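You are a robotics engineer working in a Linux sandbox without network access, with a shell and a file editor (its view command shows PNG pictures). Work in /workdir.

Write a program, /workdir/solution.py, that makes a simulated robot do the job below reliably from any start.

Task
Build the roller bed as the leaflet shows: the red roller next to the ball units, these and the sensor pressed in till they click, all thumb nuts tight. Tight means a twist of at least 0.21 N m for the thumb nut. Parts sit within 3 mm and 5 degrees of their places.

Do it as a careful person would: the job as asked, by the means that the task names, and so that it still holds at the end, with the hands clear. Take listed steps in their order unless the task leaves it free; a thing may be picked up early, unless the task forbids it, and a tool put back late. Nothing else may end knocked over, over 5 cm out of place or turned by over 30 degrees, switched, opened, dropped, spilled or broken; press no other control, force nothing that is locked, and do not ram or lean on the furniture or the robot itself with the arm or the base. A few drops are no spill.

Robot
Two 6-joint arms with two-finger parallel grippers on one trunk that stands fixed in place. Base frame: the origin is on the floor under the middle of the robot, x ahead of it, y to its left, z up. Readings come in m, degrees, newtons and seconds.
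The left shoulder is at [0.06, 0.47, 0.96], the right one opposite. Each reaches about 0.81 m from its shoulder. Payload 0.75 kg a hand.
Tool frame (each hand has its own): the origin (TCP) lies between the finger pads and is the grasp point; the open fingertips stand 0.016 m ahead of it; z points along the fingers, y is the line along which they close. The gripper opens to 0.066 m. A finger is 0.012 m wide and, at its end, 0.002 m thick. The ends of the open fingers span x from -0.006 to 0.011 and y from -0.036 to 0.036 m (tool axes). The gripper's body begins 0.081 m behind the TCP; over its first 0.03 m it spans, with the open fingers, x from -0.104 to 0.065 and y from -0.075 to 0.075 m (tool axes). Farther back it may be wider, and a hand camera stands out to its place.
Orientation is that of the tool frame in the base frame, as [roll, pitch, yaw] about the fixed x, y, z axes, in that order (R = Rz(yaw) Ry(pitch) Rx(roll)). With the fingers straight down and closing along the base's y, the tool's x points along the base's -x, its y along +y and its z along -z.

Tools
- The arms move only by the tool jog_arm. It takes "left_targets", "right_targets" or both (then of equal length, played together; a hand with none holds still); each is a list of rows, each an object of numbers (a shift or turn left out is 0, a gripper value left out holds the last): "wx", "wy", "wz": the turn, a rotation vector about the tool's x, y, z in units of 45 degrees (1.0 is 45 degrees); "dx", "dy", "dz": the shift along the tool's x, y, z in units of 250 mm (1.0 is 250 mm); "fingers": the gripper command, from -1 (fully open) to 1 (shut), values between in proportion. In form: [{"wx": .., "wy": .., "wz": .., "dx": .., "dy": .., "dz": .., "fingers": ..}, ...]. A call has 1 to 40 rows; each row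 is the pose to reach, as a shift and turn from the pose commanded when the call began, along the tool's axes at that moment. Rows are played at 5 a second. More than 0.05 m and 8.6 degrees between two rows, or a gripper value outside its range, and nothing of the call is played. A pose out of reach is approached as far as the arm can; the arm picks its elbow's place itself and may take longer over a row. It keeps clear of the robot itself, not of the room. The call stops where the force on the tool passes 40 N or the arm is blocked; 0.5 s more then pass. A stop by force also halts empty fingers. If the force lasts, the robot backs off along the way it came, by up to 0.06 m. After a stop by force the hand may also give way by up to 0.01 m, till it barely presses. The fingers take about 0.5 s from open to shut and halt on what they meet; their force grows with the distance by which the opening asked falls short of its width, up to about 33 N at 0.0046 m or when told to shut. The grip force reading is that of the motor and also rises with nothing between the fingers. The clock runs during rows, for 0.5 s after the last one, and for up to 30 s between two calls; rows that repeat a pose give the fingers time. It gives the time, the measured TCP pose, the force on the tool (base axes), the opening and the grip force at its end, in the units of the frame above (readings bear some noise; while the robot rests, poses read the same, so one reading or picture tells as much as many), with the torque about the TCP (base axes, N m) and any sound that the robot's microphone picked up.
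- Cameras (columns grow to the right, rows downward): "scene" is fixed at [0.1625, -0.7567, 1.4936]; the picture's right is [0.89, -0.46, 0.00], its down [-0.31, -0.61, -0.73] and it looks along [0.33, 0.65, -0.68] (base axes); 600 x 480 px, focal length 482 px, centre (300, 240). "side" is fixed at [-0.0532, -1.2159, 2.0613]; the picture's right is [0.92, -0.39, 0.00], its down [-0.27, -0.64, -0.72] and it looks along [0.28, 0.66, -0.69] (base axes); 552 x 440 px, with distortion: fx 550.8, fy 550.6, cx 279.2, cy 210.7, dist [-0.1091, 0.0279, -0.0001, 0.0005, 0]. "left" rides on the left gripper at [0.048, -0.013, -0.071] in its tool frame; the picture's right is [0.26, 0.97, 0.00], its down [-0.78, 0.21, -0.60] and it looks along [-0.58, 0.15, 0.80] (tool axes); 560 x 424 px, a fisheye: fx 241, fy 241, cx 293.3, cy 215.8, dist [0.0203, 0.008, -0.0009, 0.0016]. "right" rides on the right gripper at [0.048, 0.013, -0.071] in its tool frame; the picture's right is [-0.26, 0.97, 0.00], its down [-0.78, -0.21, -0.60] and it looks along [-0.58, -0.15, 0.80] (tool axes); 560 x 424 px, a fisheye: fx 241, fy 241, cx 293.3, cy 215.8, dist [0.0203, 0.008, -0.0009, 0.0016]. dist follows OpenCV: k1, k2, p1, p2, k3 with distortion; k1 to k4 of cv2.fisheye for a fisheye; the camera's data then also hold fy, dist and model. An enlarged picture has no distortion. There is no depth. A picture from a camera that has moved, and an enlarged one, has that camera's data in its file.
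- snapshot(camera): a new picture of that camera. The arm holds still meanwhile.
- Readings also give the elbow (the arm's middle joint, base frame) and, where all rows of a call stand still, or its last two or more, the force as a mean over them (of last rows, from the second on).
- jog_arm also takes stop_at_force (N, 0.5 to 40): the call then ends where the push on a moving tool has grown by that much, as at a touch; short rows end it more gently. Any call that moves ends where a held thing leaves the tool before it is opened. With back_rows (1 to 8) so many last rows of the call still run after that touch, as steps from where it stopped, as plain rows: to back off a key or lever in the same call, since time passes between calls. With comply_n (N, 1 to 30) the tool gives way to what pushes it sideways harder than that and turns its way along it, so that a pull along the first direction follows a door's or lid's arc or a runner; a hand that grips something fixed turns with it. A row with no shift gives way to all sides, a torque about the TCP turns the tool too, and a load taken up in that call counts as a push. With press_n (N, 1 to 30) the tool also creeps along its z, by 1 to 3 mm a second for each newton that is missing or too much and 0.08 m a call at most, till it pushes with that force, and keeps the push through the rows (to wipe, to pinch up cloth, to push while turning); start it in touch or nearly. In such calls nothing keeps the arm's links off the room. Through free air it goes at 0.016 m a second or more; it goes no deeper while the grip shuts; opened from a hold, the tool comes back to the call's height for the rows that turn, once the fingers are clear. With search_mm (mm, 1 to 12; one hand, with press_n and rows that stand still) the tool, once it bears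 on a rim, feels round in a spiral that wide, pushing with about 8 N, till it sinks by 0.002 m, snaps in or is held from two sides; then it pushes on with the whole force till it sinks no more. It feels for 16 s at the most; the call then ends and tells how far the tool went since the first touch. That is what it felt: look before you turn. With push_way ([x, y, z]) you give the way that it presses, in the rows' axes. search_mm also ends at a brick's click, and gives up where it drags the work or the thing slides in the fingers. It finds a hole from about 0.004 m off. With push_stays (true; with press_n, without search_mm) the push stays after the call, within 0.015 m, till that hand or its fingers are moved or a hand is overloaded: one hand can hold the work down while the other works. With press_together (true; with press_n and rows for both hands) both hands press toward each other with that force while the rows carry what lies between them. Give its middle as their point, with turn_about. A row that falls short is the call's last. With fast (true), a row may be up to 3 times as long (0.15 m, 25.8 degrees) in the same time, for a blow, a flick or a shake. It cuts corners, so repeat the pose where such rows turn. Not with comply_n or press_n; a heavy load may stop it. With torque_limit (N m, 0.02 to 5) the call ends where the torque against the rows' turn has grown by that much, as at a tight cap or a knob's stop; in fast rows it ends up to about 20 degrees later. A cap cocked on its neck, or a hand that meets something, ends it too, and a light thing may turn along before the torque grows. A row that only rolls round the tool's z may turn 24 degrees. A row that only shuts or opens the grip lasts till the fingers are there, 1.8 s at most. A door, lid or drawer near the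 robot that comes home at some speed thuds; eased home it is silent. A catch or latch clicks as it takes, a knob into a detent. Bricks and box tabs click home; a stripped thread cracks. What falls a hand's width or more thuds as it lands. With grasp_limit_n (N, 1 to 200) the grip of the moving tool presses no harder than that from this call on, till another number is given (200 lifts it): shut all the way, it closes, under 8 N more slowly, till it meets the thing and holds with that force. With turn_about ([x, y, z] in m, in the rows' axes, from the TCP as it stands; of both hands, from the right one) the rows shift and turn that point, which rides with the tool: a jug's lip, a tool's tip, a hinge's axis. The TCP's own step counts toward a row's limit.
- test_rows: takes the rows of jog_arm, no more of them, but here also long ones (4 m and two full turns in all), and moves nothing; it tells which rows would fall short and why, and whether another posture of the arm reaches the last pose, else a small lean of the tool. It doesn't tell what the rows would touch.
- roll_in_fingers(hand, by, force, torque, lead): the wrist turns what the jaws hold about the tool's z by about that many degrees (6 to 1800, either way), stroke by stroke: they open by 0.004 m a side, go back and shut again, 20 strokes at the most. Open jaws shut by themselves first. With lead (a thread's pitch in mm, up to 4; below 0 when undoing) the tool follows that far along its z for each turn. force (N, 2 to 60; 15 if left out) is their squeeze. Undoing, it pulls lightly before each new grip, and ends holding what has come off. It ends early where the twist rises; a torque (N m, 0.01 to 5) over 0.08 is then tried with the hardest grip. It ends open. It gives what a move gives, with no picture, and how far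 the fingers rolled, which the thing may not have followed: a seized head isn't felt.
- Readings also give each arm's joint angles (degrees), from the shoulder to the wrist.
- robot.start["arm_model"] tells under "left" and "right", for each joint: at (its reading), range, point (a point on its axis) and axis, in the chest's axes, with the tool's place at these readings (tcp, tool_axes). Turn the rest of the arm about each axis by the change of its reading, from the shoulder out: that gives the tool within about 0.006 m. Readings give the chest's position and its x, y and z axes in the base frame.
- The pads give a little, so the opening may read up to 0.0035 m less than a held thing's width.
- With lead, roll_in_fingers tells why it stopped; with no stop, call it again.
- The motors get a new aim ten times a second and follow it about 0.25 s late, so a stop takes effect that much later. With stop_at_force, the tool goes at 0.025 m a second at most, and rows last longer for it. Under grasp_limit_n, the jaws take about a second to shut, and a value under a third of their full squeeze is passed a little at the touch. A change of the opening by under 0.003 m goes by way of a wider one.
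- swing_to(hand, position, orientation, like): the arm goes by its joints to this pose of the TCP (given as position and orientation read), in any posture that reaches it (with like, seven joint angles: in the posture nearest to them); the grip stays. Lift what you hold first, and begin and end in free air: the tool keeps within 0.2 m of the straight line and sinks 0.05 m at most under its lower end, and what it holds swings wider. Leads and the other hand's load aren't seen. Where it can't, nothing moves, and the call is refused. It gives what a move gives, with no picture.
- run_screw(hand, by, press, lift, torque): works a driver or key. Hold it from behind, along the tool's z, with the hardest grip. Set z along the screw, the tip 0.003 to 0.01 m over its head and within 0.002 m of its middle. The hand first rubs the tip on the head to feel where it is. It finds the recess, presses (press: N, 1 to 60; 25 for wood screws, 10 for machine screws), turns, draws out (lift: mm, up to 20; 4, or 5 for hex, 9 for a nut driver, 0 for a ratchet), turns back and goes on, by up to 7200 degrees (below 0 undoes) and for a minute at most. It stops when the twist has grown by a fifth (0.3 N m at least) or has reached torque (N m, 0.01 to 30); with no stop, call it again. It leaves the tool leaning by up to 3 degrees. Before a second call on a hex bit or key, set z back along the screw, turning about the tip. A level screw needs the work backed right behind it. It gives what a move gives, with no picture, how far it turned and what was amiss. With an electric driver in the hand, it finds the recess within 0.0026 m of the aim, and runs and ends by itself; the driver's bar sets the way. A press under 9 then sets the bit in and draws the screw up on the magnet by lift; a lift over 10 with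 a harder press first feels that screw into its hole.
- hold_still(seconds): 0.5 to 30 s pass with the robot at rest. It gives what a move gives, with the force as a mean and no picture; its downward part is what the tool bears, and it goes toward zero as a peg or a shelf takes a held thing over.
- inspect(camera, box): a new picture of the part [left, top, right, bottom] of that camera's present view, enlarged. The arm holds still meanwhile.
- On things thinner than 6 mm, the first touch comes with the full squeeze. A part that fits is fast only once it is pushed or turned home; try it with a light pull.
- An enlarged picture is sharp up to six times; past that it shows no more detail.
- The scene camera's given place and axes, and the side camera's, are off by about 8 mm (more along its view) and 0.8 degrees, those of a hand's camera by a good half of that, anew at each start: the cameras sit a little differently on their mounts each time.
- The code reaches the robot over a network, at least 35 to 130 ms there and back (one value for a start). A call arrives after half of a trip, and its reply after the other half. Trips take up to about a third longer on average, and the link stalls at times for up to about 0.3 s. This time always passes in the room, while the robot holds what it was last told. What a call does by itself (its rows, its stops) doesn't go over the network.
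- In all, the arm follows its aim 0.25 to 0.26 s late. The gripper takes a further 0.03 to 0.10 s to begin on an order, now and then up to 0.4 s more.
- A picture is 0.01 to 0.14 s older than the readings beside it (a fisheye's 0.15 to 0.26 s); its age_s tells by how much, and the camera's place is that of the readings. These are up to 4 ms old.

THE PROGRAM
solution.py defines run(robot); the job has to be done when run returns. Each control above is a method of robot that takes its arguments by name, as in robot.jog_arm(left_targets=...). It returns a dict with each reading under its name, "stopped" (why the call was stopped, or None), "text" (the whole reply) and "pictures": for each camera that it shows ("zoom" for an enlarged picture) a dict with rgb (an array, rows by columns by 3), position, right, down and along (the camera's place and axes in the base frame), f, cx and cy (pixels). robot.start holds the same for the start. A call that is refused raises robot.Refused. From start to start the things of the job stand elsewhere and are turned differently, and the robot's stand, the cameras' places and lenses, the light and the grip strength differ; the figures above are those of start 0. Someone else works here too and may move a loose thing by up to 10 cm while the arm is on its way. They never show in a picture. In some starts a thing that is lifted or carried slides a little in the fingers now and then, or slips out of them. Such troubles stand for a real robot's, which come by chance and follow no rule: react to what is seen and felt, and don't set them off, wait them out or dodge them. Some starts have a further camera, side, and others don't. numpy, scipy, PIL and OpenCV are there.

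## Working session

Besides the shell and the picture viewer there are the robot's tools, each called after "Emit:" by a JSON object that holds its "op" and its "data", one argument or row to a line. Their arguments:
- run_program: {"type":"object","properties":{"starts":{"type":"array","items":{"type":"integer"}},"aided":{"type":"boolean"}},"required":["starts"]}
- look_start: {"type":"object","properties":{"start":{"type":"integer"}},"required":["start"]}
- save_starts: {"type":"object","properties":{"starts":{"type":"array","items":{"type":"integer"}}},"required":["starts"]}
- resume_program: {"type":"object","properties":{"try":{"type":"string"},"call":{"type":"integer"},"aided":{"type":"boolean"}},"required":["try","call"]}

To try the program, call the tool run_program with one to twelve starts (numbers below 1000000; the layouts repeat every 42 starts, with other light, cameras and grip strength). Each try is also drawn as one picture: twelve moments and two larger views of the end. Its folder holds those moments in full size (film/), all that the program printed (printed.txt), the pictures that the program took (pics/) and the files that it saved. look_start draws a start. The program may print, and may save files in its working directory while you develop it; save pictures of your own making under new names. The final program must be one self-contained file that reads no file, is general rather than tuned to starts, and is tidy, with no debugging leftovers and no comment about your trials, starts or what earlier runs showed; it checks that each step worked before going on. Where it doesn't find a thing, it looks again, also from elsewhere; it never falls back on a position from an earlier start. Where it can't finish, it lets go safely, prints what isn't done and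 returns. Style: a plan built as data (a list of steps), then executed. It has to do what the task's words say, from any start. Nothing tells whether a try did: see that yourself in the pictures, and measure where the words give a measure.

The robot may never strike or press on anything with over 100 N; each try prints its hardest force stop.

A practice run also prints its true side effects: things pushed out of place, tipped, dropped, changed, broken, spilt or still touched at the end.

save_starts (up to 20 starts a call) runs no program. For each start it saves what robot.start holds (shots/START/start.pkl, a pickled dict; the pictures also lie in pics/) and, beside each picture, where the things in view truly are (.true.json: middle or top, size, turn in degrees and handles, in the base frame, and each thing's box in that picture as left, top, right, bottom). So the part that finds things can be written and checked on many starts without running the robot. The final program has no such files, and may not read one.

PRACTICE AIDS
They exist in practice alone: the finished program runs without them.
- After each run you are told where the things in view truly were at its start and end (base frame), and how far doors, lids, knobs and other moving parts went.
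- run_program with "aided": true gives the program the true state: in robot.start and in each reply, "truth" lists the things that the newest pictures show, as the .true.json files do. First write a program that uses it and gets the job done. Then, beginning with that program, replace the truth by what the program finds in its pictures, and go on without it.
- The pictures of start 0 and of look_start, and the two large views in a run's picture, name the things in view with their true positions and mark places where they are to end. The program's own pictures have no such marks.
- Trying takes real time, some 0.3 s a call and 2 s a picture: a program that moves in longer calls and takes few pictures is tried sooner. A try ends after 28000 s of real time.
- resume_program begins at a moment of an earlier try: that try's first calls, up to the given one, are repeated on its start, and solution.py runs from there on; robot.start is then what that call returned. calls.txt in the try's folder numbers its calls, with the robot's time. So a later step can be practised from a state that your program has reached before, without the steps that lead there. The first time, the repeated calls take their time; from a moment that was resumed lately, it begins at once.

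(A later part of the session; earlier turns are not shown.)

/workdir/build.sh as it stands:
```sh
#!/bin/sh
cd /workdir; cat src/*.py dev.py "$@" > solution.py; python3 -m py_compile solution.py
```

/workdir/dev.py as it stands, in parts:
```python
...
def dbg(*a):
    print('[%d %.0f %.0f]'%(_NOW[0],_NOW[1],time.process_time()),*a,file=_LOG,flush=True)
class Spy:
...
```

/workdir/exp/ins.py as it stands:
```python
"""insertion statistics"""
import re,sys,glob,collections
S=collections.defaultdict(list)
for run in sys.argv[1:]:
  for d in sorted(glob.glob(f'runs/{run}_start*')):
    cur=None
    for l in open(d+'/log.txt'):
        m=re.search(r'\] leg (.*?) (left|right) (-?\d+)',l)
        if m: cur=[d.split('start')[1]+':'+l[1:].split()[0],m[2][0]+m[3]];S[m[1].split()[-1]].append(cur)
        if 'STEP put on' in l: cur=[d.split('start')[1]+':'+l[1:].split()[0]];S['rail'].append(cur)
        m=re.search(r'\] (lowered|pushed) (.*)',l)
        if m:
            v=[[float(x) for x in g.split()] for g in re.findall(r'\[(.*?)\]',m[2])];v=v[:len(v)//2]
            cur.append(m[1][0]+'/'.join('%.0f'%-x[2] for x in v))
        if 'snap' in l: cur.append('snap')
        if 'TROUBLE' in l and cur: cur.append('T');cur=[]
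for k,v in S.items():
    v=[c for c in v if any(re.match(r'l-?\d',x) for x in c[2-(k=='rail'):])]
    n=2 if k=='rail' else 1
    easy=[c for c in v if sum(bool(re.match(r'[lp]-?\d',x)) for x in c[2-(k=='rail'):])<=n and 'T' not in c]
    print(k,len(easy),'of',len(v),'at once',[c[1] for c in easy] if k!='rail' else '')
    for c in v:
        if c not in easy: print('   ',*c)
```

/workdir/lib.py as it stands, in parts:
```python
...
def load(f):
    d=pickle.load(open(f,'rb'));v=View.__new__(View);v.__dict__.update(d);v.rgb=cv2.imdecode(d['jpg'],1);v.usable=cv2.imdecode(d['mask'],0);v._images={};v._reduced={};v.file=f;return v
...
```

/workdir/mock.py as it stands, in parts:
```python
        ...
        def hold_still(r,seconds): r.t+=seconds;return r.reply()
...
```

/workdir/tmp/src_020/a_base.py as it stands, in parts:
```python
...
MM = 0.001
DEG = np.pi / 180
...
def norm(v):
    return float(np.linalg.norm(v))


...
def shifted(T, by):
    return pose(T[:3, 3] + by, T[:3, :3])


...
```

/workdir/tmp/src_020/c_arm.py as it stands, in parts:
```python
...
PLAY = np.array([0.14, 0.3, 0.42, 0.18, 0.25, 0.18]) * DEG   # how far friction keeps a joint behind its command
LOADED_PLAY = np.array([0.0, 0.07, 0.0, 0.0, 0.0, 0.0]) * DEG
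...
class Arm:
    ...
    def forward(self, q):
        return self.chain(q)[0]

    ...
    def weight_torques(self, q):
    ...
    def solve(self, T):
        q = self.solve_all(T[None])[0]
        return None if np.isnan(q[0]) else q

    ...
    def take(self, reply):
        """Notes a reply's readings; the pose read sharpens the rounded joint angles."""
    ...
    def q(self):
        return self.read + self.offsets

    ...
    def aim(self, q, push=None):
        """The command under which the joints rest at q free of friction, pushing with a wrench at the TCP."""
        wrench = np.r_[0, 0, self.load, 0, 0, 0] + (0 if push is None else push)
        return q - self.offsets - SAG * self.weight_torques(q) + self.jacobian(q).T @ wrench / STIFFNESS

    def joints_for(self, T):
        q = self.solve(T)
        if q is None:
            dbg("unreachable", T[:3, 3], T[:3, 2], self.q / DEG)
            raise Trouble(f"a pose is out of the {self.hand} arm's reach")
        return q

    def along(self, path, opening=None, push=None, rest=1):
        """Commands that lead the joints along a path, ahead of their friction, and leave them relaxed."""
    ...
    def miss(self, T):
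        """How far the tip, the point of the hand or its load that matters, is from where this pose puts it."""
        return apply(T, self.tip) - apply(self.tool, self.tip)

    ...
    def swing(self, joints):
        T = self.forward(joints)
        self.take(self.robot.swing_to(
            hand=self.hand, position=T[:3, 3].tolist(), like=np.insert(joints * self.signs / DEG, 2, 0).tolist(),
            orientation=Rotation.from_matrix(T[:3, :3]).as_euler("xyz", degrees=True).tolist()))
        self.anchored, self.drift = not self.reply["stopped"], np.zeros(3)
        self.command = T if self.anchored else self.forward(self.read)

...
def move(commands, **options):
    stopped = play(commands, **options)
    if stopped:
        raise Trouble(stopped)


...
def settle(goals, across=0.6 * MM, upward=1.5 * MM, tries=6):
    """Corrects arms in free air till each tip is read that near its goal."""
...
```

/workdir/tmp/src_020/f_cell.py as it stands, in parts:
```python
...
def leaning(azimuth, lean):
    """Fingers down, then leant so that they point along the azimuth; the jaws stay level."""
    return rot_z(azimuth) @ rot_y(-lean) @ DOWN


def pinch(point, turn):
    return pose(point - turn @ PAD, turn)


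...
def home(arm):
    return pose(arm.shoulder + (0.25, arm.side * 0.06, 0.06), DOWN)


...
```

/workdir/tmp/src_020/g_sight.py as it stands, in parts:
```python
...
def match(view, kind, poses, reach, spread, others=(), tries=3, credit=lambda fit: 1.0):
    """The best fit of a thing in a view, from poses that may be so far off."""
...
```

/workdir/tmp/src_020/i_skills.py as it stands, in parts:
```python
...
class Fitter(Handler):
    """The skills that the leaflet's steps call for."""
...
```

```bash
cd /workdir; ./lg 020 266 "sight" | sed -n '/press in the near ball/,/lay in the red/p' | cut -c1-150; echo; ./lg 020 270 "sight|seated" | sed -n '/lay in steel roller 3/,/far guide/p' | cut -c1-150; python3 exp/ins.py 020
```

```text
[127 256 55] STEP press in the near ball unit
[129 259 56] study ball unit 0.93 1.00 1.00 [-0.57 -0.28 0.04] [-0.15 -0.76 -0.63]
[131 265 57] study ball unit 0.73 1.00 1.00 [0.34 0.86 -2.18] [-0.15 -0.76 -0.63]
[132 265 67] leg ball unit right -125 cost 0.4+1.0 then 6.6 [393.68 -129.32 11.72] [-0.72 -0.7 0]
[134 279 67] close right ball unit 0.79 n 208 [0.11 0.88 -1.1 0 -0.15 0.18]
[139 287 67] at grip [-0.04 -0.1 0.08]
[140 288 67] shut [22.599999999999998]
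[143 292 67] in hand right ball unit 0.80 n 153 [0.16 0.41 1.8 -0.03 -0.58 0.71]
[145 298 67] in hand right ball unit 0.79 n 153 [0.15 -0.05 0.61 0.09 0.09 -0.02]
[146 300 67] set down [-2.51 0.58 0.53] [-1.3 -0.4 2.3]
[150 308 68] study ball unit 0.78 1.00 1.00 [1.55 -0.69 -1.37] [-0.71 0.71 0]
[152 314 69] study ball unit 0.66 1.00 0.94 [0.59 0.16 0.26] [-0.7 0.72 -0.04]
[153 314 71] leg ball unit right 45 cost 1.7+2.4 then 0.0 [140 -36 24] [0 0 1]
[155 323 72] close right ball unit 0.65 n 167 [0.11 1.34 -1.52 -0.07 -0.07 0.15]
[160 331 72] at grip [0.58 0.26 0.43]
[161 333 72] shut [22.599999999999998]
[164 336 72] in hand right ball unit 0.76 n 136 [0.23 0.18 0.39 -0.11 -0.11 -0.15]
[168 344 72] in hand right ball unit 0.71 n 135 [-0.25 0.11 0.16 -0.08 -0.19 -0]
[168 344 72] wider 0.73 [-0.11 0.06 0.16 -0.16 -0.45 0.06] 
[177 358 72] hover [0.18 -0.66 -0.32] ['[143 -41 52] y-18 t0']
[178 360 72] lowered [-5.68 -0.62 -9.51] [2.8 4.4 3.7]
[179 362 72] pushed [-6 -0.6 -9.56] [1.9 0.3 6.9]
[182 363 72] in hand right ball unit 0.70 n 135 [0.18 -0.08 -0.05 -0.09 -0.57 -0]
[182 363 73] wider 0.69 [0.28 -0.13 0.05 -0.35 -1.31 -0.04] 
[191 377 73] hover [-0.87 -1.28 -0.93] ['[143 -40 53] y-18 t1']
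[193 386 73] rubbed [-0.98 1.86 -9.72] [-5 -4.7 3.4]
[194 388 73] lowered [-4.21 0.22 -8.91] [-2.7 -2.3 5.5]
[195 390 73] pushed [-4.38 -0 -8.86] [-6.8 -4.6 9.5]
[198 392 73] in hand right ball unit 0.65 n 135 [-1.91 0.31 0.76 0.44 3.85 0.02]
[198 392 73] wider 0.69 [-1.82 0.27 0.23 1.24 6.54 0.13] 
[207 405 73] hover [-2.17 1.18 -1.79] ['[144 -39 53] y-19 t2']
[209 415 73] rubbed [0.1 2.75 -9.35] [0.3 -3.5 4.7]
[210 417 73] lowered [-2.16 2.49 -9] [-6.5 -4.3 10.2]
[211 419 73] pushed [-2.65 2.65 -8.63] [-2.7 -3.3 11.2]
[214 420 73] in hand right ball unit 0.67 n 109 [-0.35 -0.43 1.44 -0.69 2.39 -0]
[214 420 74] wider 0.63 [-1.73 -0.16 0.4 1.01 9.61 0.18] 
[223 434 74] hover [-0.09 1.39 0.27] ['[146 -41 51] y-20 t3']
[225 443 74] rubbed [-1.63 2.62 -9.82] [2.3 1.7 2.2]
[226 445 74] lowered [-2.69 2.57 -9.58] [-5.7 -7 9.1]
[227 447 74] pushed [-2.94 2.53 -9.51] [-2.7 -3 9.3]
[230 449 74] in hand right ball unit 0.64 n 105 [-0.37 -0.12 0.23 -0.13 2.23 -0.01]
[230 449 74] wider 0.60 [-0.9 -0.07 -0.58 1.09 7.08 -0.28] 
[239 462 74] hover [-1.12 3.89 -0.13] ['[146 -40 52] y-20 t2']
[239 462 74] TROUBLE the ball unit is held up
[247 484 88] stock ball unit 0.89 [456.07 -264.63 755.73] 0.97
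[247 484 88] STEP press in the near ball unit
[249 501 88] study ball unit 0.80 1.00 1.00 [-1.6 -4 -2.42] [-0.01 0.01 1]
[250 501 91] leg ball unit right 10 cost 0.3+1.0 then 0.0 [140 -36 24] [0 0 1]
[252 508 91] close right ball unit 0.81 n 163 [0.53 0.29 -0.74 1.45 -0.75 0]
[258 518 91] at grip [-0.15 0.66 -0.09]
[259 519 91] shut [22.599999999999998]
[262 523 91] in hand right ball unit 0.83 n 107 [-0.4 -0.62 0.17 -0.3 0.02 -0]
[266 529 91] in hand right ball unit 0.75 n 109 [0.03 0.12 -0.06 0.26 -0 -0]
[275 542 92] hover [2.23 1.43 2.58] ['[146 -43 50] y116 t1']
[276 544 92] lowered [-0.79 -0.43 -2.41] [4.7 2.6 -1]
[277 545 92] SOUND heard: snap
[277 545 92] down [-0.6 -0.08 0.76] [11.8 9.2 0.7]
[279 549 92] STEP lay in the red roller

[248 469 78] STEP lay in steel roller 3
[250 474 78] study steel roller 0.63 1.00 1.00 [0.29 0.16 -1.73] [1 -0.01 0.03]
[251 474 79] leg steel roller left 70 cost 0.3+1.2 then 0.0 [-72 0 38] [0 -1 0]
[253 477 79] close left steel roller 0.67 n 190 [0.37 0.23 -2.35 0.01 0.52 -0.26]
[255 482 79] at grip [0.27 -0.55 -0.14]
[256 483 79] shut [30.7]
[259 486 79] in hand left steel roller 0.37 n 139 [1.45 -3.53 -2.73 -0.43 -6.38 -3.81]
[259 486 79] wider 0.72 [-0.64 0.12 -12.04 0 0.61 -0.1] TAKEN
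[260 494 79] STOPPED jog_arm stopped in row 35 (left hand): the held thing left the tool; the commanded pose is now the measured one
[260 494 79] SOUND heard: thud
[260 494 79] TROUBLE stopped in row 35 (left hand): the held thing left the tool; the commanded pose is now the measured one
[263 501 114] stock steel roller 0.65 [587.88 151.98 764.12] 0.04
[272 539 114] STEP lay in steel roller 3
[274 541 118] study steel roller 0.66 1.00 0.99 [1.93 -0.95 -3.72] [0.54 0.84 -0.02]
[275 541 120] leg steel roller left 105 cost 1.4+0.8 then 0.0 [-72 0 38] [0 -1 0]
[277 551 120] close left steel roller 0.65 n 202 [2.18 -1.62 -2.33 2.22 -1.33 2.16]
[280 556 120] at grip [0.4 0.73 -0.62]
[281 558 120] shut [31.0]
[284 561 120] in hand left steel roller 0.61 n 164 [-0.97 -0.48 0.89 -0.8 0.48 -0.48]
[284 561 120] wider 0.61 [-0.97 -0.48 0.89 -0.8 0.48 -0.48] 
[288 567 120] in hand left steel roller 0.69 n 167 [0.84 -0.11 0.46 0.01 0.77 0.09]
[288 567 121] wider 0.68 [0.85 -0.12 0.43 0.01 0.75 0.09] 
[292 574 121] hover [-0.07 -0.34 -0.9] ['[-75 -4 63] y90 t67']
[293 577 121] lowered [-1.03 -0.04 -1.29] [5.3 -3.4 -3.1]
[294 578 121] down [-1.17 0.2 -1.48] [6.5 -3.1 -1.6]
[299 585 121] STEP lay in steel roller 4
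[301 589 121] study steel roller 0.66 1.00 1.00 [0.52 -0.78 -2.21] [-0.94 0.35 0.03]
[302 589 122] leg steel roller left -80 cost 0.3+0.6 then 0.0 [-124 0 38] [0 -1 0]
[304 593 122] close left steel roller 0.65 n 216 [0.12 0.38 -1.71 -0.31 -0.85 -0.05]
[307 598 122] at grip [0.31 -0.46 0.38]
[308 600 122] shut [30.7]
[311 603 122] in hand left steel roller 0.67 n 170 [-0.13 0.25 -3.72 -0.19 -0.51 0.01]
[311 603 123] wider 0.68 [-0.22 0.29 -3.82 -0.32 -0.84 -0.07] 
[315 610 123] in hand left steel roller 0.69 n 170 [-0.99 -0.03 0.56 -0 0.01 -0.03]
[315 610 123] wider 0.69 [-0.99 -0.03 0.45 -0 -0.02 -0.03] 
[320 618 123] hover [-0.16 0.12 1.32] ['[-127 -3 60] y-90 t8']
[321 621 123] lowered [0.01 0.49 -11.13] [-14.5 8.9 6.8]
[324 622 123] in hand left steel roller 0.56 n 141 [0.38 0.49 2.86 -0.04 -4.61 0.17]
[324 622 123] wider 0.74 [0.49 0.08 0.22 -0.13 -7.82 0.77] TAKEN
[328 629 123] hover [0.26 0.13 1.09] ['[-126 -4 57] y-90 t8']
[328 629 123] unreachable [0.58 0.14 0.8] [0.02 -0.13 -0.99] [-30.22 67.78 23.72 -5.74 83.48 -29.75]
[328 629 123] TROUBLE a pose is out of the left arm's reach
[335 645 142] stock steel roller 0.68 [396.14 250.39 756.76] -0.01
[348 679 143] STEP lay in steel roller 4
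[351 688 144] study steel roller 0.63 1.00 1.00 [-1 -0.31 -1.54] [-0.92 0.38 -0.02]
[352 688 144] leg steel roller left -85 cost 0.5+0.8 then 0.0 [-124 0 38] [0 -1 0]
[354 692 144] close left steel roller 0.70 n 189 [1.64 -0.05 -2.77 0.02 0.05 0.03]
[358 699 144] at grip [0.29 -0.25 -0.1]
[359 700 144] shut [30.7]
[362 704 144] in hand left steel roller 0.71 n 144 [-0.65 0.41 1.37 0.59 1.42 0.04]
[362 704 145] wider 0.71 [-0.65 0.41 1.36 0.59 1.42 0.04] 
[366 710 145] in hand left steel roller 0.73 n 148 [0.02 0.06 0.26 0 0.37 -0.02]
[370 716 145] hover [0.06 -0.44 0.39] ['[-127 -4 62] y-90 t37']
[371 719 145] lowered [-0.87 0.17 -1.5] [-1 0.1 -3.4]
[372 720 145] down [-0.02 -0.38 -0.79] [-0.4 0.7 -1.8]
[377 727 145] STEP put on the far guide rail
sensor 8 of 8 at once ['r25', 'r-10', 'r10', 'r10', 'r20', 'r10', 'r10', 'r15']
unit 12 of 17 at once ['r-45', 'r10', 'r5', 'r-55', 'r10', 'r15', 'r5', 'r10', 'r50', 'r-10', 'r25', 'r10']
    253:135 r5 l3 snap T
    266:105 r25 l8 p6 snap
    266:153 r45 l10 p10 l9 p9 l9 p9 l10 p10 T
    267:121 r10 l4 snap T
    268:102 r10 l8 p7 snap
roller 34 of 41 at once ['r-70', 'r-65', 'l-65', 'l-70', 'l105', 'r90', 'l75', 'l75', 'l95', 'r100', 'r120', 'l115', 'l65', 'l65', 'l105', 'l90', 'l-90', 'l-65', 'l-80', 'l80', 'l90', 'l-85', 'l85', 'l80', 'l70', 'l75', 'l100', 'l85', 'l85', 'r-55', 'l-65', 'l-115', 'l105', 'l-85']
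    257:201 r105 l11 p11 l11 l2
    262:232 r110 l16 l4
    262:356 l-70 l6 p2
    266:300 r-55 l2 T
    266:377 l-70 l14 l3
    266:413 l-75 l15 l16 l0
    270:302 l-80 l11 T
rail 7 of 16 at once 
    253:370 l16/17 l15/6 p14/5 l7/8
    253:423 l28/18 p28/18 l19/20 l7/5
    262:387 l28/28 p28/16 l18/17 T
    263:298 l27/21 p27/18 l20/19 l13/15 p13/15 l4/5
    263:357 l20/19 l15/15 p15/15 l7/6
    266:485 l20/18 l16/3 p16/4 l7/6
    267:350 l20/20 l16/14 p16/14 l6/7
    267:401 l19/18 l13/7 p13/3 l7/3
    270:377 l19/18 l15/15 p15/15 l6/6
nut 27 of 32 at once ['l30', 'r50', 'r0', 'r-5', 'r-20', 'r-10', 'l40', 'r15', 'r35', 'r5', 'l15', 'r20', 'l5', 'l25', 'r30', 'l5', 'r0', 'l50', 'r15', 'l5', 'r-10', 'l5', 'r-45', 'r-5', 'l25', 'l10', 'r0']
    253:1064 r50 l7 p7 l7 p7 l1
    257:472 l-55 l6 p-1
    263:923 r0 l7 p7 l-0
    268:580 r-10 l7 p6 l3
    270:761 r30 l2 T
```

```bash
cd /workdir; cat > exp/settle.py <<'EOF'
import re,sys,glob,numpy as np
for run in sys.argv[1:]:
  for d in sorted(glob.glob(f'runs/{run}_start*')):
    R={'left':[],'right':[]};prev=None
    for l in open(d+'/log.txt'):
        m=re.match(r'\[(\d+) \S+ \S+\] in hand (\w+) (\w+)',l)
        if m: prev=m
        m=re.match(r'\[(\d+) \S+ \S+\] hover \[(.*?)\] \[.\[',l)
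        if m and prev and prev.group(3)!='guide':
            e=np.array(m.group(2).split(),float);R[prev.group(2)].append((int(m.group(1))-int(prev.group(1))-1,np.hypot(*e[:2])));prev=None
    print(d[5:],*['%s n%d tries %.1f full %d err %.2f max %.1f |'%(h,len(v),np.mean([a for a,b in v]),sum(a>=8 for a,b in v),np.mean([b for a,b in v]),max(b for a,b in v)) for h,v in R.items() if v])
EOF
python3 exp/settle.py 018 019 020
```

```text
018_start169
018_start170
018_start171
018_start175
018_start177
018_start178
018_start180
018_start182
019_start210 left n4 tries 2.2 full 0 err 0.34 max 0.4 | right n8 tries 3.9 full 2 err 0.47 max 1.0 |
019_start211 left n4 tries 3.8 full 1 err 0.50 max 1.3 | right n8 tries 3.2 full 1 err 0.31 max 0.7 |
019_start212 left n3 tries 3.0 full 0 err 0.33 max 0.4 | right n22 tries 3.5 full 4 err 0.42 max 1.2 |
019_start214 left n5 tries 3.2 full 1 err 0.51 max 1.1 | right n7 tries 3.9 full 1 err 0.49 max 1.8 |
019_start216 left n6 tries 4.7 full 2 err 0.47 max 0.9 | right n7 tries 5.9 full 3 err 0.61 max 1.4 |
019_start217 left n5 tries 5.6 full 1 err 0.35 max 0.7 | right n7 tries 2.3 full 0 err 0.32 max 0.4 |
019_start219 left n3 tries 3.0 full 0 err 0.31 max 0.4 | right n11 tries 3.6 full 2 err 0.34 max 0.8 |
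019_start220 left n2 tries 0.5 full 0 err 0.36 max 0.4 | right n9 tries 4.3 full 2 err 0.26 max 0.6 |
019_start222 left n6 tries 4.3 full 2 err 0.61 max 2.0 | right n7 tries 4.6 full 2 err 0.62 max 2.8 |
019_start224 left n6 tries 4.8 full 2 err 0.58 max 1.7 | right n14 tries 4.0 full 3 err 0.34 max 0.7 |
020_start253 left n4 tries 4.5 full 2 err 0.58 max 0.9 | right n10 tries 5.6 full 5 err 0.67 max 1.9 |
020_start257 left n4 tries 6.5 full 2 err 0.18 max 0.5 | right n10 tries 3.9 full 3 err 0.41 max 1.4 |
020_start262 left n3 tries 5.0 full 1 err 0.73 max 1.6 | right n10 tries 3.2 full 2 err 0.51 max 1.7 |
020_start263 left n7 tries 2.1 full 0 err 0.33 max 0.4 | right n6 tries 4.0 full 1 err 0.67 max 2.1 |
020_start266 left n9 tries 4.3 full 3 err 0.49 max 1.1 | right n11 tries 6.0 full 7 err 1.35 max 4.0 |
020_start267 left n7 tries 4.3 full 1 err 0.36 max 0.8 | right n5 tries 2.2 full 0 err 0.25 max 0.4 |
020_start268 left n6 tries 4.2 full 1 err 0.44 max 0.9 | right n7 tries 4.0 full 2 err 0.54 max 1.7 |
020_start270 left n8 tries 3.1 full 0 err 0.32 max 0.4 | right n6 tries 3.2 full 2 err 0.44 max 0.8 |
```

```bash
cd /workdir; cat > exp/x2.py <<'EOF'
def run(robot):
    f=Fitter(Spy(robot));D=[];rng=np.random.default_rng(1)
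    for arm in f.arms: arm.swing(arm.aim(arm.joints_for(home(arm))))
    for arm in f.arms:
        s=arm.side;bias=np.zeros(6);extra=np.zeros(6)
        for P,az,lean in (((0.54,0.12*s,0.93),-40*s,10),((0.54,0.12*s,0.93),-10*s,45),((0.64,0.16*s,0.93),-30*s,35),((0.42,0.1*s,0.93),-90*s,0)):
            T0=pinch(np.array(P),leaning(az*DEG,lean*DEG));q=arm.joints_for(T0)
            move({arm:arm.along([arm.q+(q-arm.q)*k/20 for k in range(1,21)],rest=2)});arm.drift*=0.5;bias*=0.5
            for trial in range(8):
                T=shifted(T0,rng.normal(size=3)*2*MM);q=arm.joints_for(T)
                if trial==4: keepd=arm.drift;arm.drift=np.zeros(3)
                for k in range(8):
                    before=arm.q.copy();miss=arm.miss(T)
                    if norm(miss[:2])<0.45*MM and abs(miss[2])<1.5*MM: break
                    if trial<4:
                        if k: arm.drift=np.clip(arm.drift+0.3*miss,-4*MM,4*MM)
                        c=arm.along([q],rest=2)
                    else:
                        lead=np.sign(q-before)*(np.abs(q-before)>np.array([0.015,0.03,0.03,0.08,0.06,0.2])*DEG)
                        c=[(arm.aim(q)+bias+lead*(extra+PLAY+LOADED_PLAY*abs(arm.weight_torques(q))),None)]*3+[(arm.aim(q)+bias,None)]
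                    move({arm:c})
                    if trial>=4: e=q-arm.q;bias+=0.4*e*abs(lead);extra+=0.4*e*lead
                    D.append(dict(hand=arm.hand,P=(P,lean),trial=trial,k=k,q=q,before=before,after=arm.q.copy(),cmd=arm.solve(shifted(arm.forward(c[0][0]),arm.drift))-arm.aim(q),relax=arm.solve(shifted(arm.forward(c[-1][0]),arm.drift))-arm.aim(q),miss=arm.miss(T),w=arm.weight_torques(q)))
            arm.drift=keepd
        arm.swing(arm.aim(arm.joints_for(home(arm))))
    pickle.dump(D,open('settle.pkl','wb'))
EOF
./build.sh exp/x2.py
```

```text
(no output)
```

Emit:
{"op": "run_program", "data": {
  "starts": [266,222,263,267],
  "aided": true
}}

```text
start 266: the program ran to its end; ended at 607 s after 403 calls; force stops 0; side effects: none; picture: runs/021_start266/film.png
truly, at the start (base frame, m): steel roller middle [0.629, 0.521, 0.758], turned 33.0 degrees; steel roller middle [0.597, 0.428, 0.761], turned -117.0 degrees; steel roller middle [0.551, 0.339, 0.761], turned -117.0 degrees; steel roller middle [0.529, 0.294, 0.761], turned -117.0 degrees; brake roller middle [0.574, 0.383, 0.761], turned -117.0 degrees; guide rail middle [0.382, -0.042, 0.747], turned 88.0 degrees; guide rail middle [0.463, 0.023, 0.747], turned -93.0 degrees; ball unit middle [0.665, -0.273, 0.76], turned -102.0 degrees; ball unit middle [0.593, -0.466, 0.752], turned 96.0 degrees; pallet sensor middle [0.652, -0.331, 0.758], turned -102.0 degrees; thumb nut middle [0.39, -0.227, 0.749], turned -75.0 degrees; thumb nut middle [0.546, -0.269, 0.752], turned -81.0 degrees; thumb nut middle [0.391, -0.307, 0.749], turned 49.0 degrees; thumb nut middle [0.413, -0.426, 0.749], turned -106.0 degrees
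truly, at the end (base frame, m): steel roller middle [0.629, 0.521, 0.758], turned 33.0 degrees; steel roller middle [0.597, 0.428, 0.761], turned -117.0 degrees; steel roller middle [0.551, 0.339, 0.761], turned -117.0 degrees; steel roller middle [0.529, 0.294, 0.761], turned -117.0 degrees; brake roller middle [0.574, 0.383, 0.761], turned -117.0 degrees; guide rail middle [0.382, -0.042, 0.747], turned 88.0 degrees; guide rail middle [0.463, 0.023, 0.747], turned -93.0 degrees; ball unit middle [0.665, -0.273, 0.76], turned -102.0 degrees; ball unit middle [0.593, -0.466, 0.752], turned 96.0 degrees; pallet sensor middle [0.652, -0.331, 0.758], turned -102.0 degrees; thumb nut middle [0.39, -0.227, 0.749], turned -75.0 degrees; thumb nut middle [0.546, -0.269, 0.752], turned -81.0 degrees; thumb nut middle [0.391, -0.307, 0.749], turned 49.0 degrees; thumb nut middle [0.413, -0.426, 0.749], turned -106.0 degrees; roller rest middle [0.574, 0.383, 0.745], turned -117.0 degrees

start 222: the program ran to its end; ended at 495 s after 327 calls; force stops 0; side effects: none; picture: runs/021_start222/film.png
truly, at the start (base frame, m): steel roller middle [0.471, 0.48, 0.761], turned -97.0 degrees; steel roller middle [0.465, 0.431, 0.761], turned -97.0 degrees; steel roller middle [0.452, 0.331, 0.761], turned -97.0 degrees; steel roller middle [0.47, 0.143, 0.762], turned 38.0 degrees; brake roller middle [0.458, 0.381, 0.761], turned -97.0 degrees; guide rail middle [0.289, 0.0, 0.747], turned 93.0 degrees; guide rail middle [0.356, 0.039, 0.747], turned -85.0 degrees; ball unit middle [0.568, -0.232, 0.755], turned 172.0 degrees; ball unit middle [0.576, -0.455, 0.755], turned -159.0 degrees; pallet sensor middle [0.657, -0.305, 0.753], turned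 21.0 degrees; thumb nut middle [0.375, -0.21, 0.764], turned -82.0 degrees; thumb nut middle [0.438, -0.284, 0.764], turned -169.0 degrees; thumb nut middle [0.317, -0.383, 0.749], turned -21.0 degrees; thumb nut middle [0.361, -0.458, 0.749], turned -108.0 degrees; nut board middle [0.42, -0.286, 0.748], turned -82.0 degrees; roller rest middle [0.458, 0.381, 0.745], turned -97.0 degrees
truly, at the end (base frame, m): steel roller middle [0.471, 0.48, 0.761], turned -97.0 degrees; steel roller middle [0.465, 0.431, 0.761], turned -97.0 degrees; steel roller middle [0.452, 0.331, 0.761], turned -97.0 degrees; steel roller middle [0.47, 0.143, 0.762], turned 38.0 degrees; brake roller middle [0.458, 0.381, 0.761], turned -97.0 degrees; guide rail middle [0.289, 0.0, 0.747], turned 93.0 degrees; guide rail middle [0.356, 0.039, 0.747], turned -85.0 degrees; ball unit middle [0.568, -0.232, 0.755], turned 172.0 degrees; ball unit middle [0.576, -0.455, 0.755], turned -159.0 degrees; pallet sensor middle [0.657, -0.305, 0.753], turned 21.0 degrees; thumb nut middle [0.375, -0.21, 0.764], turned -82.0 degrees; thumb nut middle [0.438, -0.284, 0.764], turned -169.0 degrees; thumb nut middle [0.317, -0.383, 0.749], turned -21.0 degrees; thumb nut middle [0.361, -0.458, 0.749], turned -108.0 degrees; roller rest middle [0.458, 0.381, 0.745], turned -97.0 degrees; nut board middle [0.42, -0.286, 0.748], turned -82.0 degrees

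start 263: the program ran to its end; ended at 431 s after 282 calls; force stops 0; side effects: none; picture: runs/021_start263/film.png
truly, at the start (base frame, m): steel roller middle [0.419, 0.478, 0.758], turned 52.0 degrees; steel roller middle [0.448, 0.375, 0.761], turned -90.0 degrees; steel roller middle [0.621, 0.339, 0.756], turned -53.0 degrees; steel roller middle [0.449, 0.225, 0.761], turned -90.0 degrees; brake roller middle [0.449, 0.325, 0.761], turned -90.0 degrees; guide rail middle [0.306, -0.167, 0.747], turned 83.0 degrees; guide rail middle [0.384, 0.017, 0.747], turned -95.0 degrees; ball unit middle [0.579, -0.208, 0.755], turned 36.0 degrees; ball unit middle [0.505, -0.334, 0.76], turned -81.0 degrees; pallet sensor middle [0.645, -0.375, 0.753], turned -43.0 degrees; thumb nut middle [0.382, -0.215, 0.764], turned 61.0 degrees; thumb nut middle [0.442, -0.222, 0.764], turned 5.0 degrees; thumb nut middle [0.459, -0.364, 0.764], turned -114.0 degrees; thumb nut middle [0.487, -0.439, 0.749], turned -43.0 degrees; nut board middle [0.461, -0.28, 0.748], turned -81.0 degrees; roller rest middle [0.449, 0.325, 0.745], turned -90.0 degrees
truly, at the end (base frame, m): steel roller middle [0.419, 0.478, 0.758], turned 52.0 degrees; steel roller middle [0.448, 0.375, 0.761], turned -90.0 degrees; steel roller middle [0.621, 0.339, 0.756], turned -53.0 degrees; steel roller middle [0.449, 0.225, 0.761], turned -90.0 degrees; brake roller middle [0.449, 0.325, 0.761], turned -90.0 degrees; guide rail middle [0.306, -0.167, 0.747], turned 83.0 degrees; guide rail middle [0.384, 0.017, 0.747], turned -95.0 degrees; ball unit middle [0.579, -0.208, 0.755], turned 36.0 degrees; ball unit middle [0.505, -0.334, 0.76], turned -81.0 degrees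; pallet sensor middle [0.645, -0.375, 0.753], turned -43.0 degrees; thumb nut middle [0.382, -0.215, 0.764], turned 61.0 degrees; thumb nut middle [0.442, -0.222, 0.764], turned 5.0 degrees; thumb nut middle [0.459, -0.364, 0.764], turned -114.0 degrees; thumb nut middle [0.487, -0.439, 0.749], turned -43.0 degrees; roller rest middle [0.449, 0.325, 0.745], turned -90.0 degrees; nut board middle [0.461, -0.28, 0.748], turned -81.0 degrees

start 267: the program ran to its end; ended at 431 s after 284 calls; force stops 0; side effects: none; picture: runs/021_start267/film.png
truly, at the start (base frame, m): steel roller middle [0.359, 0.486, 0.761], turned -79.0 degrees; steel roller middle [0.368, 0.437, 0.761], turned -79.0 degrees; steel roller middle [0.636, 0.317, 0.756], turned -174.0 degrees; steel roller middle [0.397, 0.29, 0.761], turned -79.0 degrees; brake roller middle [0.378, 0.388, 0.761], turned -79.0 degrees; guide rail middle [0.283, -0.111, 0.747], turned 90.0 degrees; guide rail middle [0.338, 0.048, 0.747], turned -95.0 degrees; ball unit middle [0.58, -0.232, 0.755], turned -28.0 degrees; ball unit middle [0.535, -0.403, 0.755], turned -106.0 degrees; pallet sensor middle [0.589, -0.318, 0.753], turned -13.0 degrees; thumb nut middle [0.4, -0.169, 0.764], turned -90.0 degrees; thumb nut middle [0.4, -0.223, 0.764], turned -90.0 degrees; thumb nut middle [0.346, -0.306, 0.749], turned -11.0 degrees; thumb nut middle [0.396, -0.416, 0.749], turned -64.0 degrees; nut board middle [0.435, -0.25, 0.748], turned -90.0 degrees; roller rest middle [0.378, 0.388, 0.745], turned -79.0 degrees
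truly, at the end (base frame, m): steel roller middle [0.359, 0.486, 0.761], turned -79.0 degrees; steel roller middle [0.368, 0.437, 0.761], turned -79.0 degrees; steel roller middle [0.636, 0.317, 0.756], turned -174.0 degrees; steel roller middle [0.397, 0.29, 0.761], turned -79.0 degrees; brake roller middle [0.378, 0.388, 0.761], turned -79.0 degrees; guide rail middle [0.283, -0.111, 0.747], turned 90.0 degrees; guide rail middle [0.338, 0.048, 0.747], turned -95.0 degrees; ball unit middle [0.58, -0.232, 0.755], turned -28.0 degrees; ball unit middle [0.535, -0.403, 0.755], turned -106.0 degrees; pallet sensor middle [0.589, -0.318, 0.753], turned -13.0 degrees; thumb nut middle [0.4, -0.169, 0.764], turned -90.0 degrees; thumb nut middle [0.4, -0.223, 0.764], turned -90.0 degrees; thumb nut middle [0.346, -0.306, 0.749], turned -11.0 degrees; thumb nut middle [0.396, -0.416, 0.749], turned -64.0 degrees; roller rest middle [0.378, 0.388, 0.745], turned -79.0 degrees; nut board middle [0.435, -0.25, 0.748], turned -90.0 degrees
```

```bash
cd /workdir; cat > exp/s2.py <<'EOF'
import pickle,glob,numpy as np,sys
np.set_printoptions(precision=2,suppress=True,linewidth=200);DEG=np.pi/180
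for d in sorted(glob.glob(f'runs/{sys.argv[1]}_start*')):
    D=pickle.load(open(d+'/settle.pkl','rb'))
    for h in('left','right'):
        o=[]
        for new in(0,1):
            last={}
            for r in D:
                if r['hand']==h and (r['trial']>=4)==new: last[r['P'],r['trial']]=r
            v=list(last.values());o.append('n %.1f fail %d err %.2f'%(np.mean([r['k']+1 for r in v]),sum(np.hypot(*r['miss'][:2])>.00045 for r in v),1000*np.mean([np.hypot(*r['miss'][:2]) for r in v])))
        R=[r for r in D if r['hand']==h];mv=np.array([r['after']-r['before'] for r in R])/DEG;off=np.array([r['cmd']+r['q']-r['after'] for r in R])/DEG
        p=[np.median(off[mv[:,j]>.04,j]) for j in range(6)];n=[np.median(off[mv[:,j]<-.04,j]) for j in range(6)]
        print(d[14:],h[0],*o,'play',(np.array(p)-n)/2,'bias',(np.array(p)+n)/2)
D=pickle.load(open(f'runs/{sys.argv[1]}_start266/settle.pkl','rb'))
if len(sys.argv)>2:
  for r in D:
    if r['hand']=='right' and r['P'][1]==45 and r['trial'] in(2,3,4,5): print(r['trial'],r['k'],'want',((r['q']-r['before'])/DEG)[:5],'cmd',((r['cmd']+r['q']-r['before'])/DEG)[:5],'moved',((r['after']-r['before'])/DEG)[:5],r['miss']*1000)
EOF
python3 exp/s2.py 021 1 | sed 's/  */ /g'
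```

```text
222 l n 5.3 fail 6 err 0.48 n 4.8 fail 5 err 0.38 play [0.18 0.89 0.3 0. 0. 0.02] bias [ 0.02 -0.05 0.18 -0.01 -0.25 0.01]
222 r n 5.1 fail 2 err 0.35 n 4.4 fail 4 err 0.51 play [ 0.17 0.85 0.24 -0.02 0.05 0.02] bias [-0.02 0.05 -0.07 -0. -0.12 -0.03]
263 l n 4.1 fail 1 err 0.35 n 5.2 fail 6 err 0.45 play [ 0.12 0.83 0.2 0.05 -0. 0.01] bias [ 0.02 0.05 -0.09 0.02 0.01 0.01]
263 r n 3.2 fail 0 err 0.31 n 4.2 fail 3 err 0.48 play [0.08 0.88 0.24 0.04 0.14 0.04] bias [ 0.01 0.03 0.03 0.04 -0.08 -0. ]
266 l n 5.2 fail 2 err 0.30 n 5.8 fail 6 err 0.64 play [0.16 0.9 0.34 0.04 0.06 0. ] bias [ 0.01 -0.01 0.06 -0.06 -0.07 0.02]
266 r n 7.0 fail 12 err 0.79 n 6.4 fail 5 err 0.47 play [0.12 0.77 0.24 0.05 0.06 0. ] bias [ 0.04 -0.07 0.17 -0.03 -0.23 0.12]
267 l n 4.6 fail 4 err 0.52 n 4.8 fail 2 err 0.38 play [0.14 0.86 0.19 0.04 0.06 0.04] bias [ 0.01 -0.15 0.36 0.02 -0.22 -0.03]
267 r n 3.5 fail 1 err 0.36 n 4.1 fail 3 err 0.35 play [ 0.13 0.87 0.23 0.03 0.06 -0.01] bias [-0.01 -0.02 0.05 -0.07 -0.15 0.02]
2 0 want [-0.09 -0.98 1.6 -0.66 -0.45] cmd [-0.25 -1.8 2.09 -0.91 -0.77] moved [-0.06 -0.79 1.59 -0.29 -0.44] [ 0.81 -0.39 2.42]
2 1 want [-0.03 -0.19 0. -0.38 -0.01] cmd [-0.14 -1.05 0.01 -0.48 -0.05] moved [-0.02 -0.21 -0.13 0.1 0.31] [ 0.51 0.28 -0.09]
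2 2 want [-0.01 0.02 0.13 -0.48 -0.32] cmd [-0.08 0.25 0.49 -0.56 -0.56] moved [ 0.01 0.01 -0.07 -0. -0.26] [ 0.19 -0.96 -0.75]
2 3 want [-0.02 0. 0.2 -0.47 -0.06] cmd [-0.15 0.04 0.63 -0.59 -0.36] moved [-0.01 -0.03 0.05 -0.07 -0.03] [ 0.16 -0.83 -0.83]
2 4 want [-0.01 0.03 0.16 -0.4 -0.03] cmd [-0.15 0.4 0.64 -0.56 -0.24] moved [-0.01 0.01 -0.1 -0.14 0.12] [-0.35 -0.57 -1.42]
2 5 want [-0.01 0.02 0.25 -0.26 -0.14] cmd [-0.14 0.22 0.83 -0.51 -0.57] moved [-0. -0.04 0.2 0.31 -0.1 ] [ 0.72 -0.46 -0.12]
2 6 want [-0. 0.06 0.05 -0.58 -0.04] cmd [-0.15 0.83 0.55 -0.81 -0.41] moved [-0.28 0.02 0.49 -0.26 -0.37] [0.07 2.4 2.66]
2 7 want [ 0.28 0.04 -0.44 -0.31 0.33] cmd [ 0.33 0.63 -0.94 -0.39 0.56] moved [ 0.01 0. -0.36 -0.03 0.47] [-0.86 2.8 0.74]
3 0 want [-0.02 -0.22 -0.23 0.26 -0.04] cmd [-0.17 -1.01 -0.73 0.54 -0.21] moved [-0.16 -0.26 -0.38 0.92 0.01] [-0.3 0.34 -0.53]
3 1 want [ 0.14 0.04 0.15 -0.66 -0.05] cmd [ 0.2 0.66 0.5 -0.77 -0.3 ] moved [-0.03 -0.04 0.23 -0.01 -0.08] [0.24 1.07 0.61]
3 2 want [ 0.16 0.08 -0.08 -0.65 0.03] cmd [ 0.25 0.98 -0.67 -0.71 0.17] moved [ 0.02 0.2 -0.44 -0.17 0.17] [-1.17 0.23 -0.42]
3 3 want [ 0.14 -0.12 0.35 -0.47 -0.15] cmd [ 0.27 -0.9 0.68 -0.6 -0.37] moved [-0. -0.02 0.29 -0.12 -0.09] [-0.46 0.93 1.1 ]
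3 4 want [ 0.14 -0.1 0.06 -0.35 -0.05] cmd [ 0.3 -0.88 0.33 -0.44 -0.17] moved [ 0.1 -0.04 0. -0.29 0.1 ] [-0.21 0.58 0.47]
3 5 want [ 0.04 -0.06 0.06 -0.06 -0.15] cmd [ 0.16 -0.84 0.28 -0.12 -0.27] moved [ 0.09 -0.02 -0.02 0.48 0.07] [ 1.05 -0.33 0.87]
3 6 want [-0.06 -0.04 0.08 -0.54 -0.22] cmd [-0.17 -0.59 0.24 -0.53 -0.32] moved [ 0. -0.05 0.01 -0.3 0.01] [ 0.63 -0.08 0.07]
3 7 want [-0.06 0. 0.07 -0.24 -0.24] cmd [-0.2 0.12 0.2 -0.2 -0.33] moved [-0.01 0.02 -0.25 0.61 0.2 ] [ 0.81 -0.56 -0.44]
4 0 want [ 0.04 0.28 0.12 -0.99 -0.45] cmd [ 0.13 1.2 0.23 -1.1 -0.43] moved [ 0.01 0.52 -0.02 -0.89 -0.27] [-0.35 0.49 1.87]
4 1 want [ 0.04 -0.24 0.14 -0.09 -0.18] cmd [ 0.16 -1.09 0.36 -0.28 -0.31] moved [ 0.01 -0.37 0.21 0.02 -0.02] [ 0.26 0.91 -0.46]
4 2 want [ 0.03 0.12 -0.07 -0.12 -0.16] cmd [ 0.18 0.85 -0.21 -0.39 -0.42] moved [ 0.02 0.03 -0.05 0.07 -0.13] [ 0.24 0.07 -0.55]
5 0 want [-0.02 -0.05 0.55 -0.57 -0.35] cmd [-0.19 -0.8 0.71 -1. -0.63] moved [-0.19 -0.04 0.45 -0.6 -0.31] [-1.37 1.27 -0.55]
5 1 want [ 0.17 -0.01 0.1 0.02 -0.04] cmd [ 0.32 0.01 0.34 -0.14 -0.17] moved [ 0.1 -0.01 -0.02 0.5 0.14] [-0.01 0.54 0.01]
5 2 want [ 0.07 0. 0.12 -0.47 -0.18] cmd [ 0.28 0.02 0.45 -0.88 -0.5 ] moved [ 0.24 -0. 0.01 -0.18 -0.01] [ 1.19 -1.35 -0.22]
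5 3 want [-0.17 0. 0.11 -0.3 -0.17] cmd [-0.2 0.02 0.54 -0.93 -0.63] moved [-0.09 -0.01 0. 0.07 0.02] [ 0.75 -0.54 -0.21]
5 4 want [-0.07 0.02 0.11 -0.36 -0.19] cmd [-0.17 0.04 0.62 -1.29 -0.8 ] moved [-0. -0.01 0.55 -1.1 -0.65] [ 0.56 -0.25 1.25]
5 5 want [-0.07 0.03 -0.44 0.74 0.45] cmd [-0.23 0.05 -0.6 0.81 0.51] moved [-0.06 -0. -0.08 0.72 0.24] [1.16 0.31 1.9 ]
5 6 want [-0.02 0.03 -0.36 0.02 0.21] cmd [-0.18 0.83 -0.8 -0.1 0.44] moved [-0.12 0.13 -0.66 0.43 0.31] [-0.93 -0.04 -0.39]
5 7 want [ 0.1 -0.1 0.3 -0.4 -0.1] cmd [ 0.18 -0.86 0.46 -0.74 -0.35] moved [ 0.01 -0.11 0.12 -0.43 -0.21] [-1.27 -0.2 -1.47]
```

```bash
cd /workdir; cat > exp/x3.py <<'EOF'
def run(robot):
    f=Fitter(Spy(robot));arm=f.right;s=-1
    for a in f.arms: a.swing(a.aim(a.joints_for(home(a))))
    T0=pinch(np.array((0.54,0.12*s,0.93)),leaning(10*DEG,45*DEG));q=arm.joints_for(T0)
    move({arm:arm.along([arm.q+(q-arm.q)*k/20 for k in range(1,21)],rest=2)})
    def show(t): dbg(t,(arm.q-q)/DEG,arm.miss(T0)/MM)
    show('arrive')
    for k in range(3): arm.take(f.robot.hold_still(seconds=1.0));show('hold')
    for k in range(5): move({arm:[(arm.aim(q),None)]*2});show('same')
    for j,step in ((0,0.05),(3,0.15),(1,0.2),(2,0.1)):
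        for k in (1,2,3,4,5,6,0,-2,-3,-4,0):
            move({arm:[(arm.aim(q)+np.eye(6)[j]*k*step*DEG,None)]*2});show('j%d %.2f'%(j,k*step))
EOF
./build.sh exp/x3.py
```

```text
(no output)
```

Emit:
{"op": "resume_program", "data": {
  "try": "021_start266",
  "call": 2
}}

```text
start 266: the program ran to its end; ended at 65 s after 57 calls; force stops 0; side effects: none; picture: runs/022_start266/film.png
truly, at the start (base frame, m): steel roller middle [0.629, 0.521, 0.758], turned 33.0 degrees; steel roller middle [0.597, 0.428, 0.761], turned -117.0 degrees; steel roller middle [0.551, 0.339, 0.761], turned -117.0 degrees; steel roller middle [0.529, 0.294, 0.761], turned -117.0 degrees; brake roller middle [0.574, 0.383, 0.761], turned -117.0 degrees; guide rail middle [0.382, -0.042, 0.747], turned 88.0 degrees; guide rail middle [0.463, 0.023, 0.747], turned -93.0 degrees; ball unit middle [0.665, -0.273, 0.76], turned -102.0 degrees; ball unit middle [0.593, -0.466, 0.752], turned 96.0 degrees; pallet sensor middle [0.652, -0.331, 0.758], turned -102.0 degrees; thumb nut middle [0.39, -0.227, 0.749], turned -75.0 degrees; thumb nut middle [0.546, -0.269, 0.752], turned -81.0 degrees; thumb nut middle [0.391, -0.307, 0.749], turned 49.0 degrees; thumb nut middle [0.413, -0.426, 0.749], turned -106.0 degrees
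truly, at the end (base frame, m): steel roller middle [0.629, 0.521, 0.758], turned 33.0 degrees; steel roller middle [0.597, 0.428, 0.761], turned -117.0 degrees; steel roller middle [0.551, 0.339, 0.761], turned -117.0 degrees; steel roller middle [0.529, 0.294, 0.761], turned -117.0 degrees; brake roller middle [0.574, 0.383, 0.761], turned -117.0 degrees; guide rail middle [0.382, -0.042, 0.747], turned 88.0 degrees; guide rail middle [0.463, 0.023, 0.747], turned -93.0 degrees; ball unit middle [0.665, -0.273, 0.76], turned -102.0 degrees; ball unit middle [0.593, -0.466, 0.752], turned 96.0 degrees; pallet sensor middle [0.652, -0.331, 0.758], turned -102.0 degrees; thumb nut middle [0.39, -0.227, 0.749], turned -75.0 degrees; thumb nut middle [0.546, -0.269, 0.752], turned -81.0 degrees; thumb nut middle [0.391, -0.307, 0.749], turned 49.0 degrees; thumb nut middle [0.413, -0.426, 0.749], turned -106.0 degrees; nut board middle [0.618, -0.324, 0.748], turned -102.0 degrees; roller rest middle [0.574, 0.383, 0.745], turned -117.0 degrees
```

```bash
cd /workdir; ls -d runs/022*; cat runs/022*/log.txt | sed -E 's/ +/ /g'
```

```text
runs/022_start266
[5 11 1] arrive [ 0.18 0.6 -1.4 0.83 0.78 -0.94] [-1.62 -3.76 -1.56]
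[6 13 1] hold [ 0.17 0.58 -1.35 0.83 0.77 -0.94] [-1.51 -3.57 -1.44]
[7 14 1] hold [ 0.17 0.55 -1.31 0.81 0.79 -0.93] [-1.37 -3.38 -1.41]
[8 16 1] hold [ 0.15 0.55 -1.29 0.82 0.78 -0.94] [-1.45 -3.17 -1.31]
[9 17 1] same [ 0.16 0.54 -1.27 0.81 0.76 -0.96] [-1.37 -3.23 -1.31]
[10 18 1] same [ 0.14 0.52 -1.23 0.8 0.73 -0.96] [-1.38 -3.08 -1.29]
[11 19 1] same [ 0.14 0.52 -1.23 0.8 0.73 -0.96] [-1.39 -3. -1.29]
[12 20 1] same [ 0.14 0.52 -1.23 0.8 0.73 -0.96] [-1.39 -3. -1.29]
[13 21 1] same [ 0.14 0.51 -1.2 0.74 0.74 -0.93] [-1.35 -2.92 -1.29]
[14 22 1] j0 0.05 [ 0.14 0.49 -1.18 0.75 0.73 -0.93] [-1.3 -2.88 -1.35]
[15 23 1] j0 0.10 [ 0.14 0.47 -1.06 0.67 0.78 -0.71] [-1.03 -2.26 -0.71]
[16 24 1] j0 0.15 [ 0.13 0.43 -0.82 0.51 0.66 -0.55] [-0.57 -1.74 0.22]
[17 25 1] j0 0.20 [ 0.15 0.43 -0.68 0.35 0.66 -0.31] [-0.27 -1.27 0.99]
[18 26 1] j0 0.25 [ 0.16 0.43 -0.67 0.36 0.66 -0.31] [-0.12 -1.37 0.99]
[19 27 1] j0 0.30 [ 0.28 0.4 -0.62 0.34 0.65 -0.21] [ 0.69 -2.22 1. ]
[20 28 1] j0 0.00 [ 0.13 0.37 -0.6 0.36 0.55 -0.32] [-0.17 -1.31 0.75]
[21 29 1] j0 -0.10 [ 0.02 0.37 -0.39 0.36 0.35 -0.32] [-0.27 -0.35 1.99]
[22 30 1] j0 -0.15 [-0.11 0.35 -0.37 0.35 0.19 -0.32] [-1.12 0.19 1.7 ]
[23 31 1] j0 -0.20 [-0.11 0.35 -0.36 0.35 0.19 -0.32] [-1.13 0.27 1.7 ]
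[24 32 1] j0 0.00 [-0.11 0.34 -0.37 0.35 0.19 -0.32] [-1.14 0.27 1.61]
[25 33 1] j3 0.15 [-0.12 0.32 -0.36 0.42 0.16 -0.36] [-1.04 0.18 1.61]
[26 34 1] j3 0.30 [-0.11 0.31 -0.35 0.43 0.18 -0.24] [-0.98 0.19 1.52]
[27 35 1] j3 0.45 [-0.11 0.29 -0.29 0.45 0.18 -0.24] [-0.71 0.33 1.78]
[28 36 1] j3 0.60 [-0.11 0.27 -0.27 0.46 0.19 -0.12] [-0.66 0.4 1.71]
[29 37 1] j3 0.75 [-0.09 0.24 -0.23 0.43 0.2 -0.05] [-0.46 0.5 1.73]
[30 38 1] j3 0.90 [-0.1 0.27 -0.23 1.46 0.25 -0.41] [ 1.14 -0.1 3.37]
[31 39 1] j3 0.00 [-0.07 0.22 -0.17 0.37 0.17 -0.13] [-0.24 0.45 1.75]
[32 40 1] j3 -0.30 [-0.08 0.21 -0.18 0.26 0.18 -0.22] [-0.48 0.57 1.44]
[33 41 1] j3 -0.45 [-0.07 0.2 -0.19 0.26 0.19 -0.3 ] [-0.47 0.52 1.35]
[34 42 1] j3 -0.60 [-0.08 0.19 -0.18 0.26 0.19 -0.51] [-0.49 0.6 1.26]
[35 43 1] j3 0.00 [-0.07 0.16 -0.17 0.46 0.19 -0.52] [-0.11 0.43 1.32]
[36 44 1] j1 0.20 [-0.08 0.15 -0.08 0.26 -0.01 -0.13] [-0.3 0.2 1.24]
[37 45 1] j1 0.40 [-0.06 0.14 0.09 -0.04 -0.04 0.39] [-0.12 0.74 1.9 ]
[38 46 1] j1 0.60 [-0.1 0.14 0.13 0.39 -0.32 -0.31] [ 0.31 -0.08 2.54]
[39 47 1] j1 0.80 [-0.09 0.14 0.12 0.45 -0.25 -0.34] [0.43 0.01 2.61]
[40 48 1] j1 1.00 [-0.08 0.23 0.12 0.26 -0.22 -0.02] [0.29 0.15 3.24]
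[41 49 1] j1 1.20 [-0.06 0.45 0.12 0.26 -0.23 -0.04] [0.46 0.1 5.55]
[42 50 1] j1 0.00 [-0.07 0.47 0.11 0.17 -0.12 0.08] [0.36 0.57 5.64]
[43 51 1] j1 -0.40 [-0.07 0.48 -0.06 0.63 0.25 -0.54] [0.67 1.02 5.6 ]
[44 52 1] j1 -0.60 [-0.06 0.42 -0.06 0.25 0.29 -0.13] [0.15 1.32 4.56]
[45 53 1] j1 -0.80 [-0.03 0.07 -0.06 0.26 -0.02 -0.12] [-0. -0.18 0.58]
[46 54 1] j1 0.00 [-0. -0.01 -0.11 0.25 0.16 -0.04] [ 0.09 0.03 -0.34]
[47 55 1] j2 0.10 [-0. -0.04 -0.09 0.25 0.16 -0.05] [ 0.14 0.06 -0.5 ]
[48 56 1] j2 0.20 [-0.01 -0.04 -0.08 0.28 0.16 -0.11] [ 0.19 0.15 -0.42]
[49 57 1] j2 0.30 [-0.03 -0.06 0.13 0.15 -0.01 0.08] [0.47 0.51 0.5 ]
[50 58 1] j2 0.40 [-0.02 -0.06 0.55 -0.16 -0.11 0.58] [1.44 1.63 2.89]
[51 59 1] j2 0.50 [-0.02 -0.06 0.73 -0.19 -0.22 0.55] [1.91 1.93 4.01]
[52 60 1] j2 0.60 [-0.02 -0.07 0.75 -0.18 -0.22 0.55] [1.97 2. 4.01]
[53 61 1] j2 0.00 [-0.02 -0.09 0.5 0.24 -0.11 -0.13] [1.85 1.17 2.68]
[54 62 1] j2 -0.20 [-0.01 -0.09 0.31 0.24 0.07 -0.13] [1.39 1.15 1.64]
[55 63 1] j2 -0.30 [-0.01 -0.1 0.01 0.24 0.21 -0.12] [ 0.44 0.57 -0.45]
[56 64 1] j2 -0.40 [-0. -0.12 0.01 0.05 0.16 0.05] [ 0.14 0.5 -0.95]
[57 65 1] j2 0.00 [-0. -0.11 0.05 -0.03 -0.03 -0.03] [ 0.05 0.03 -0.88]
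```

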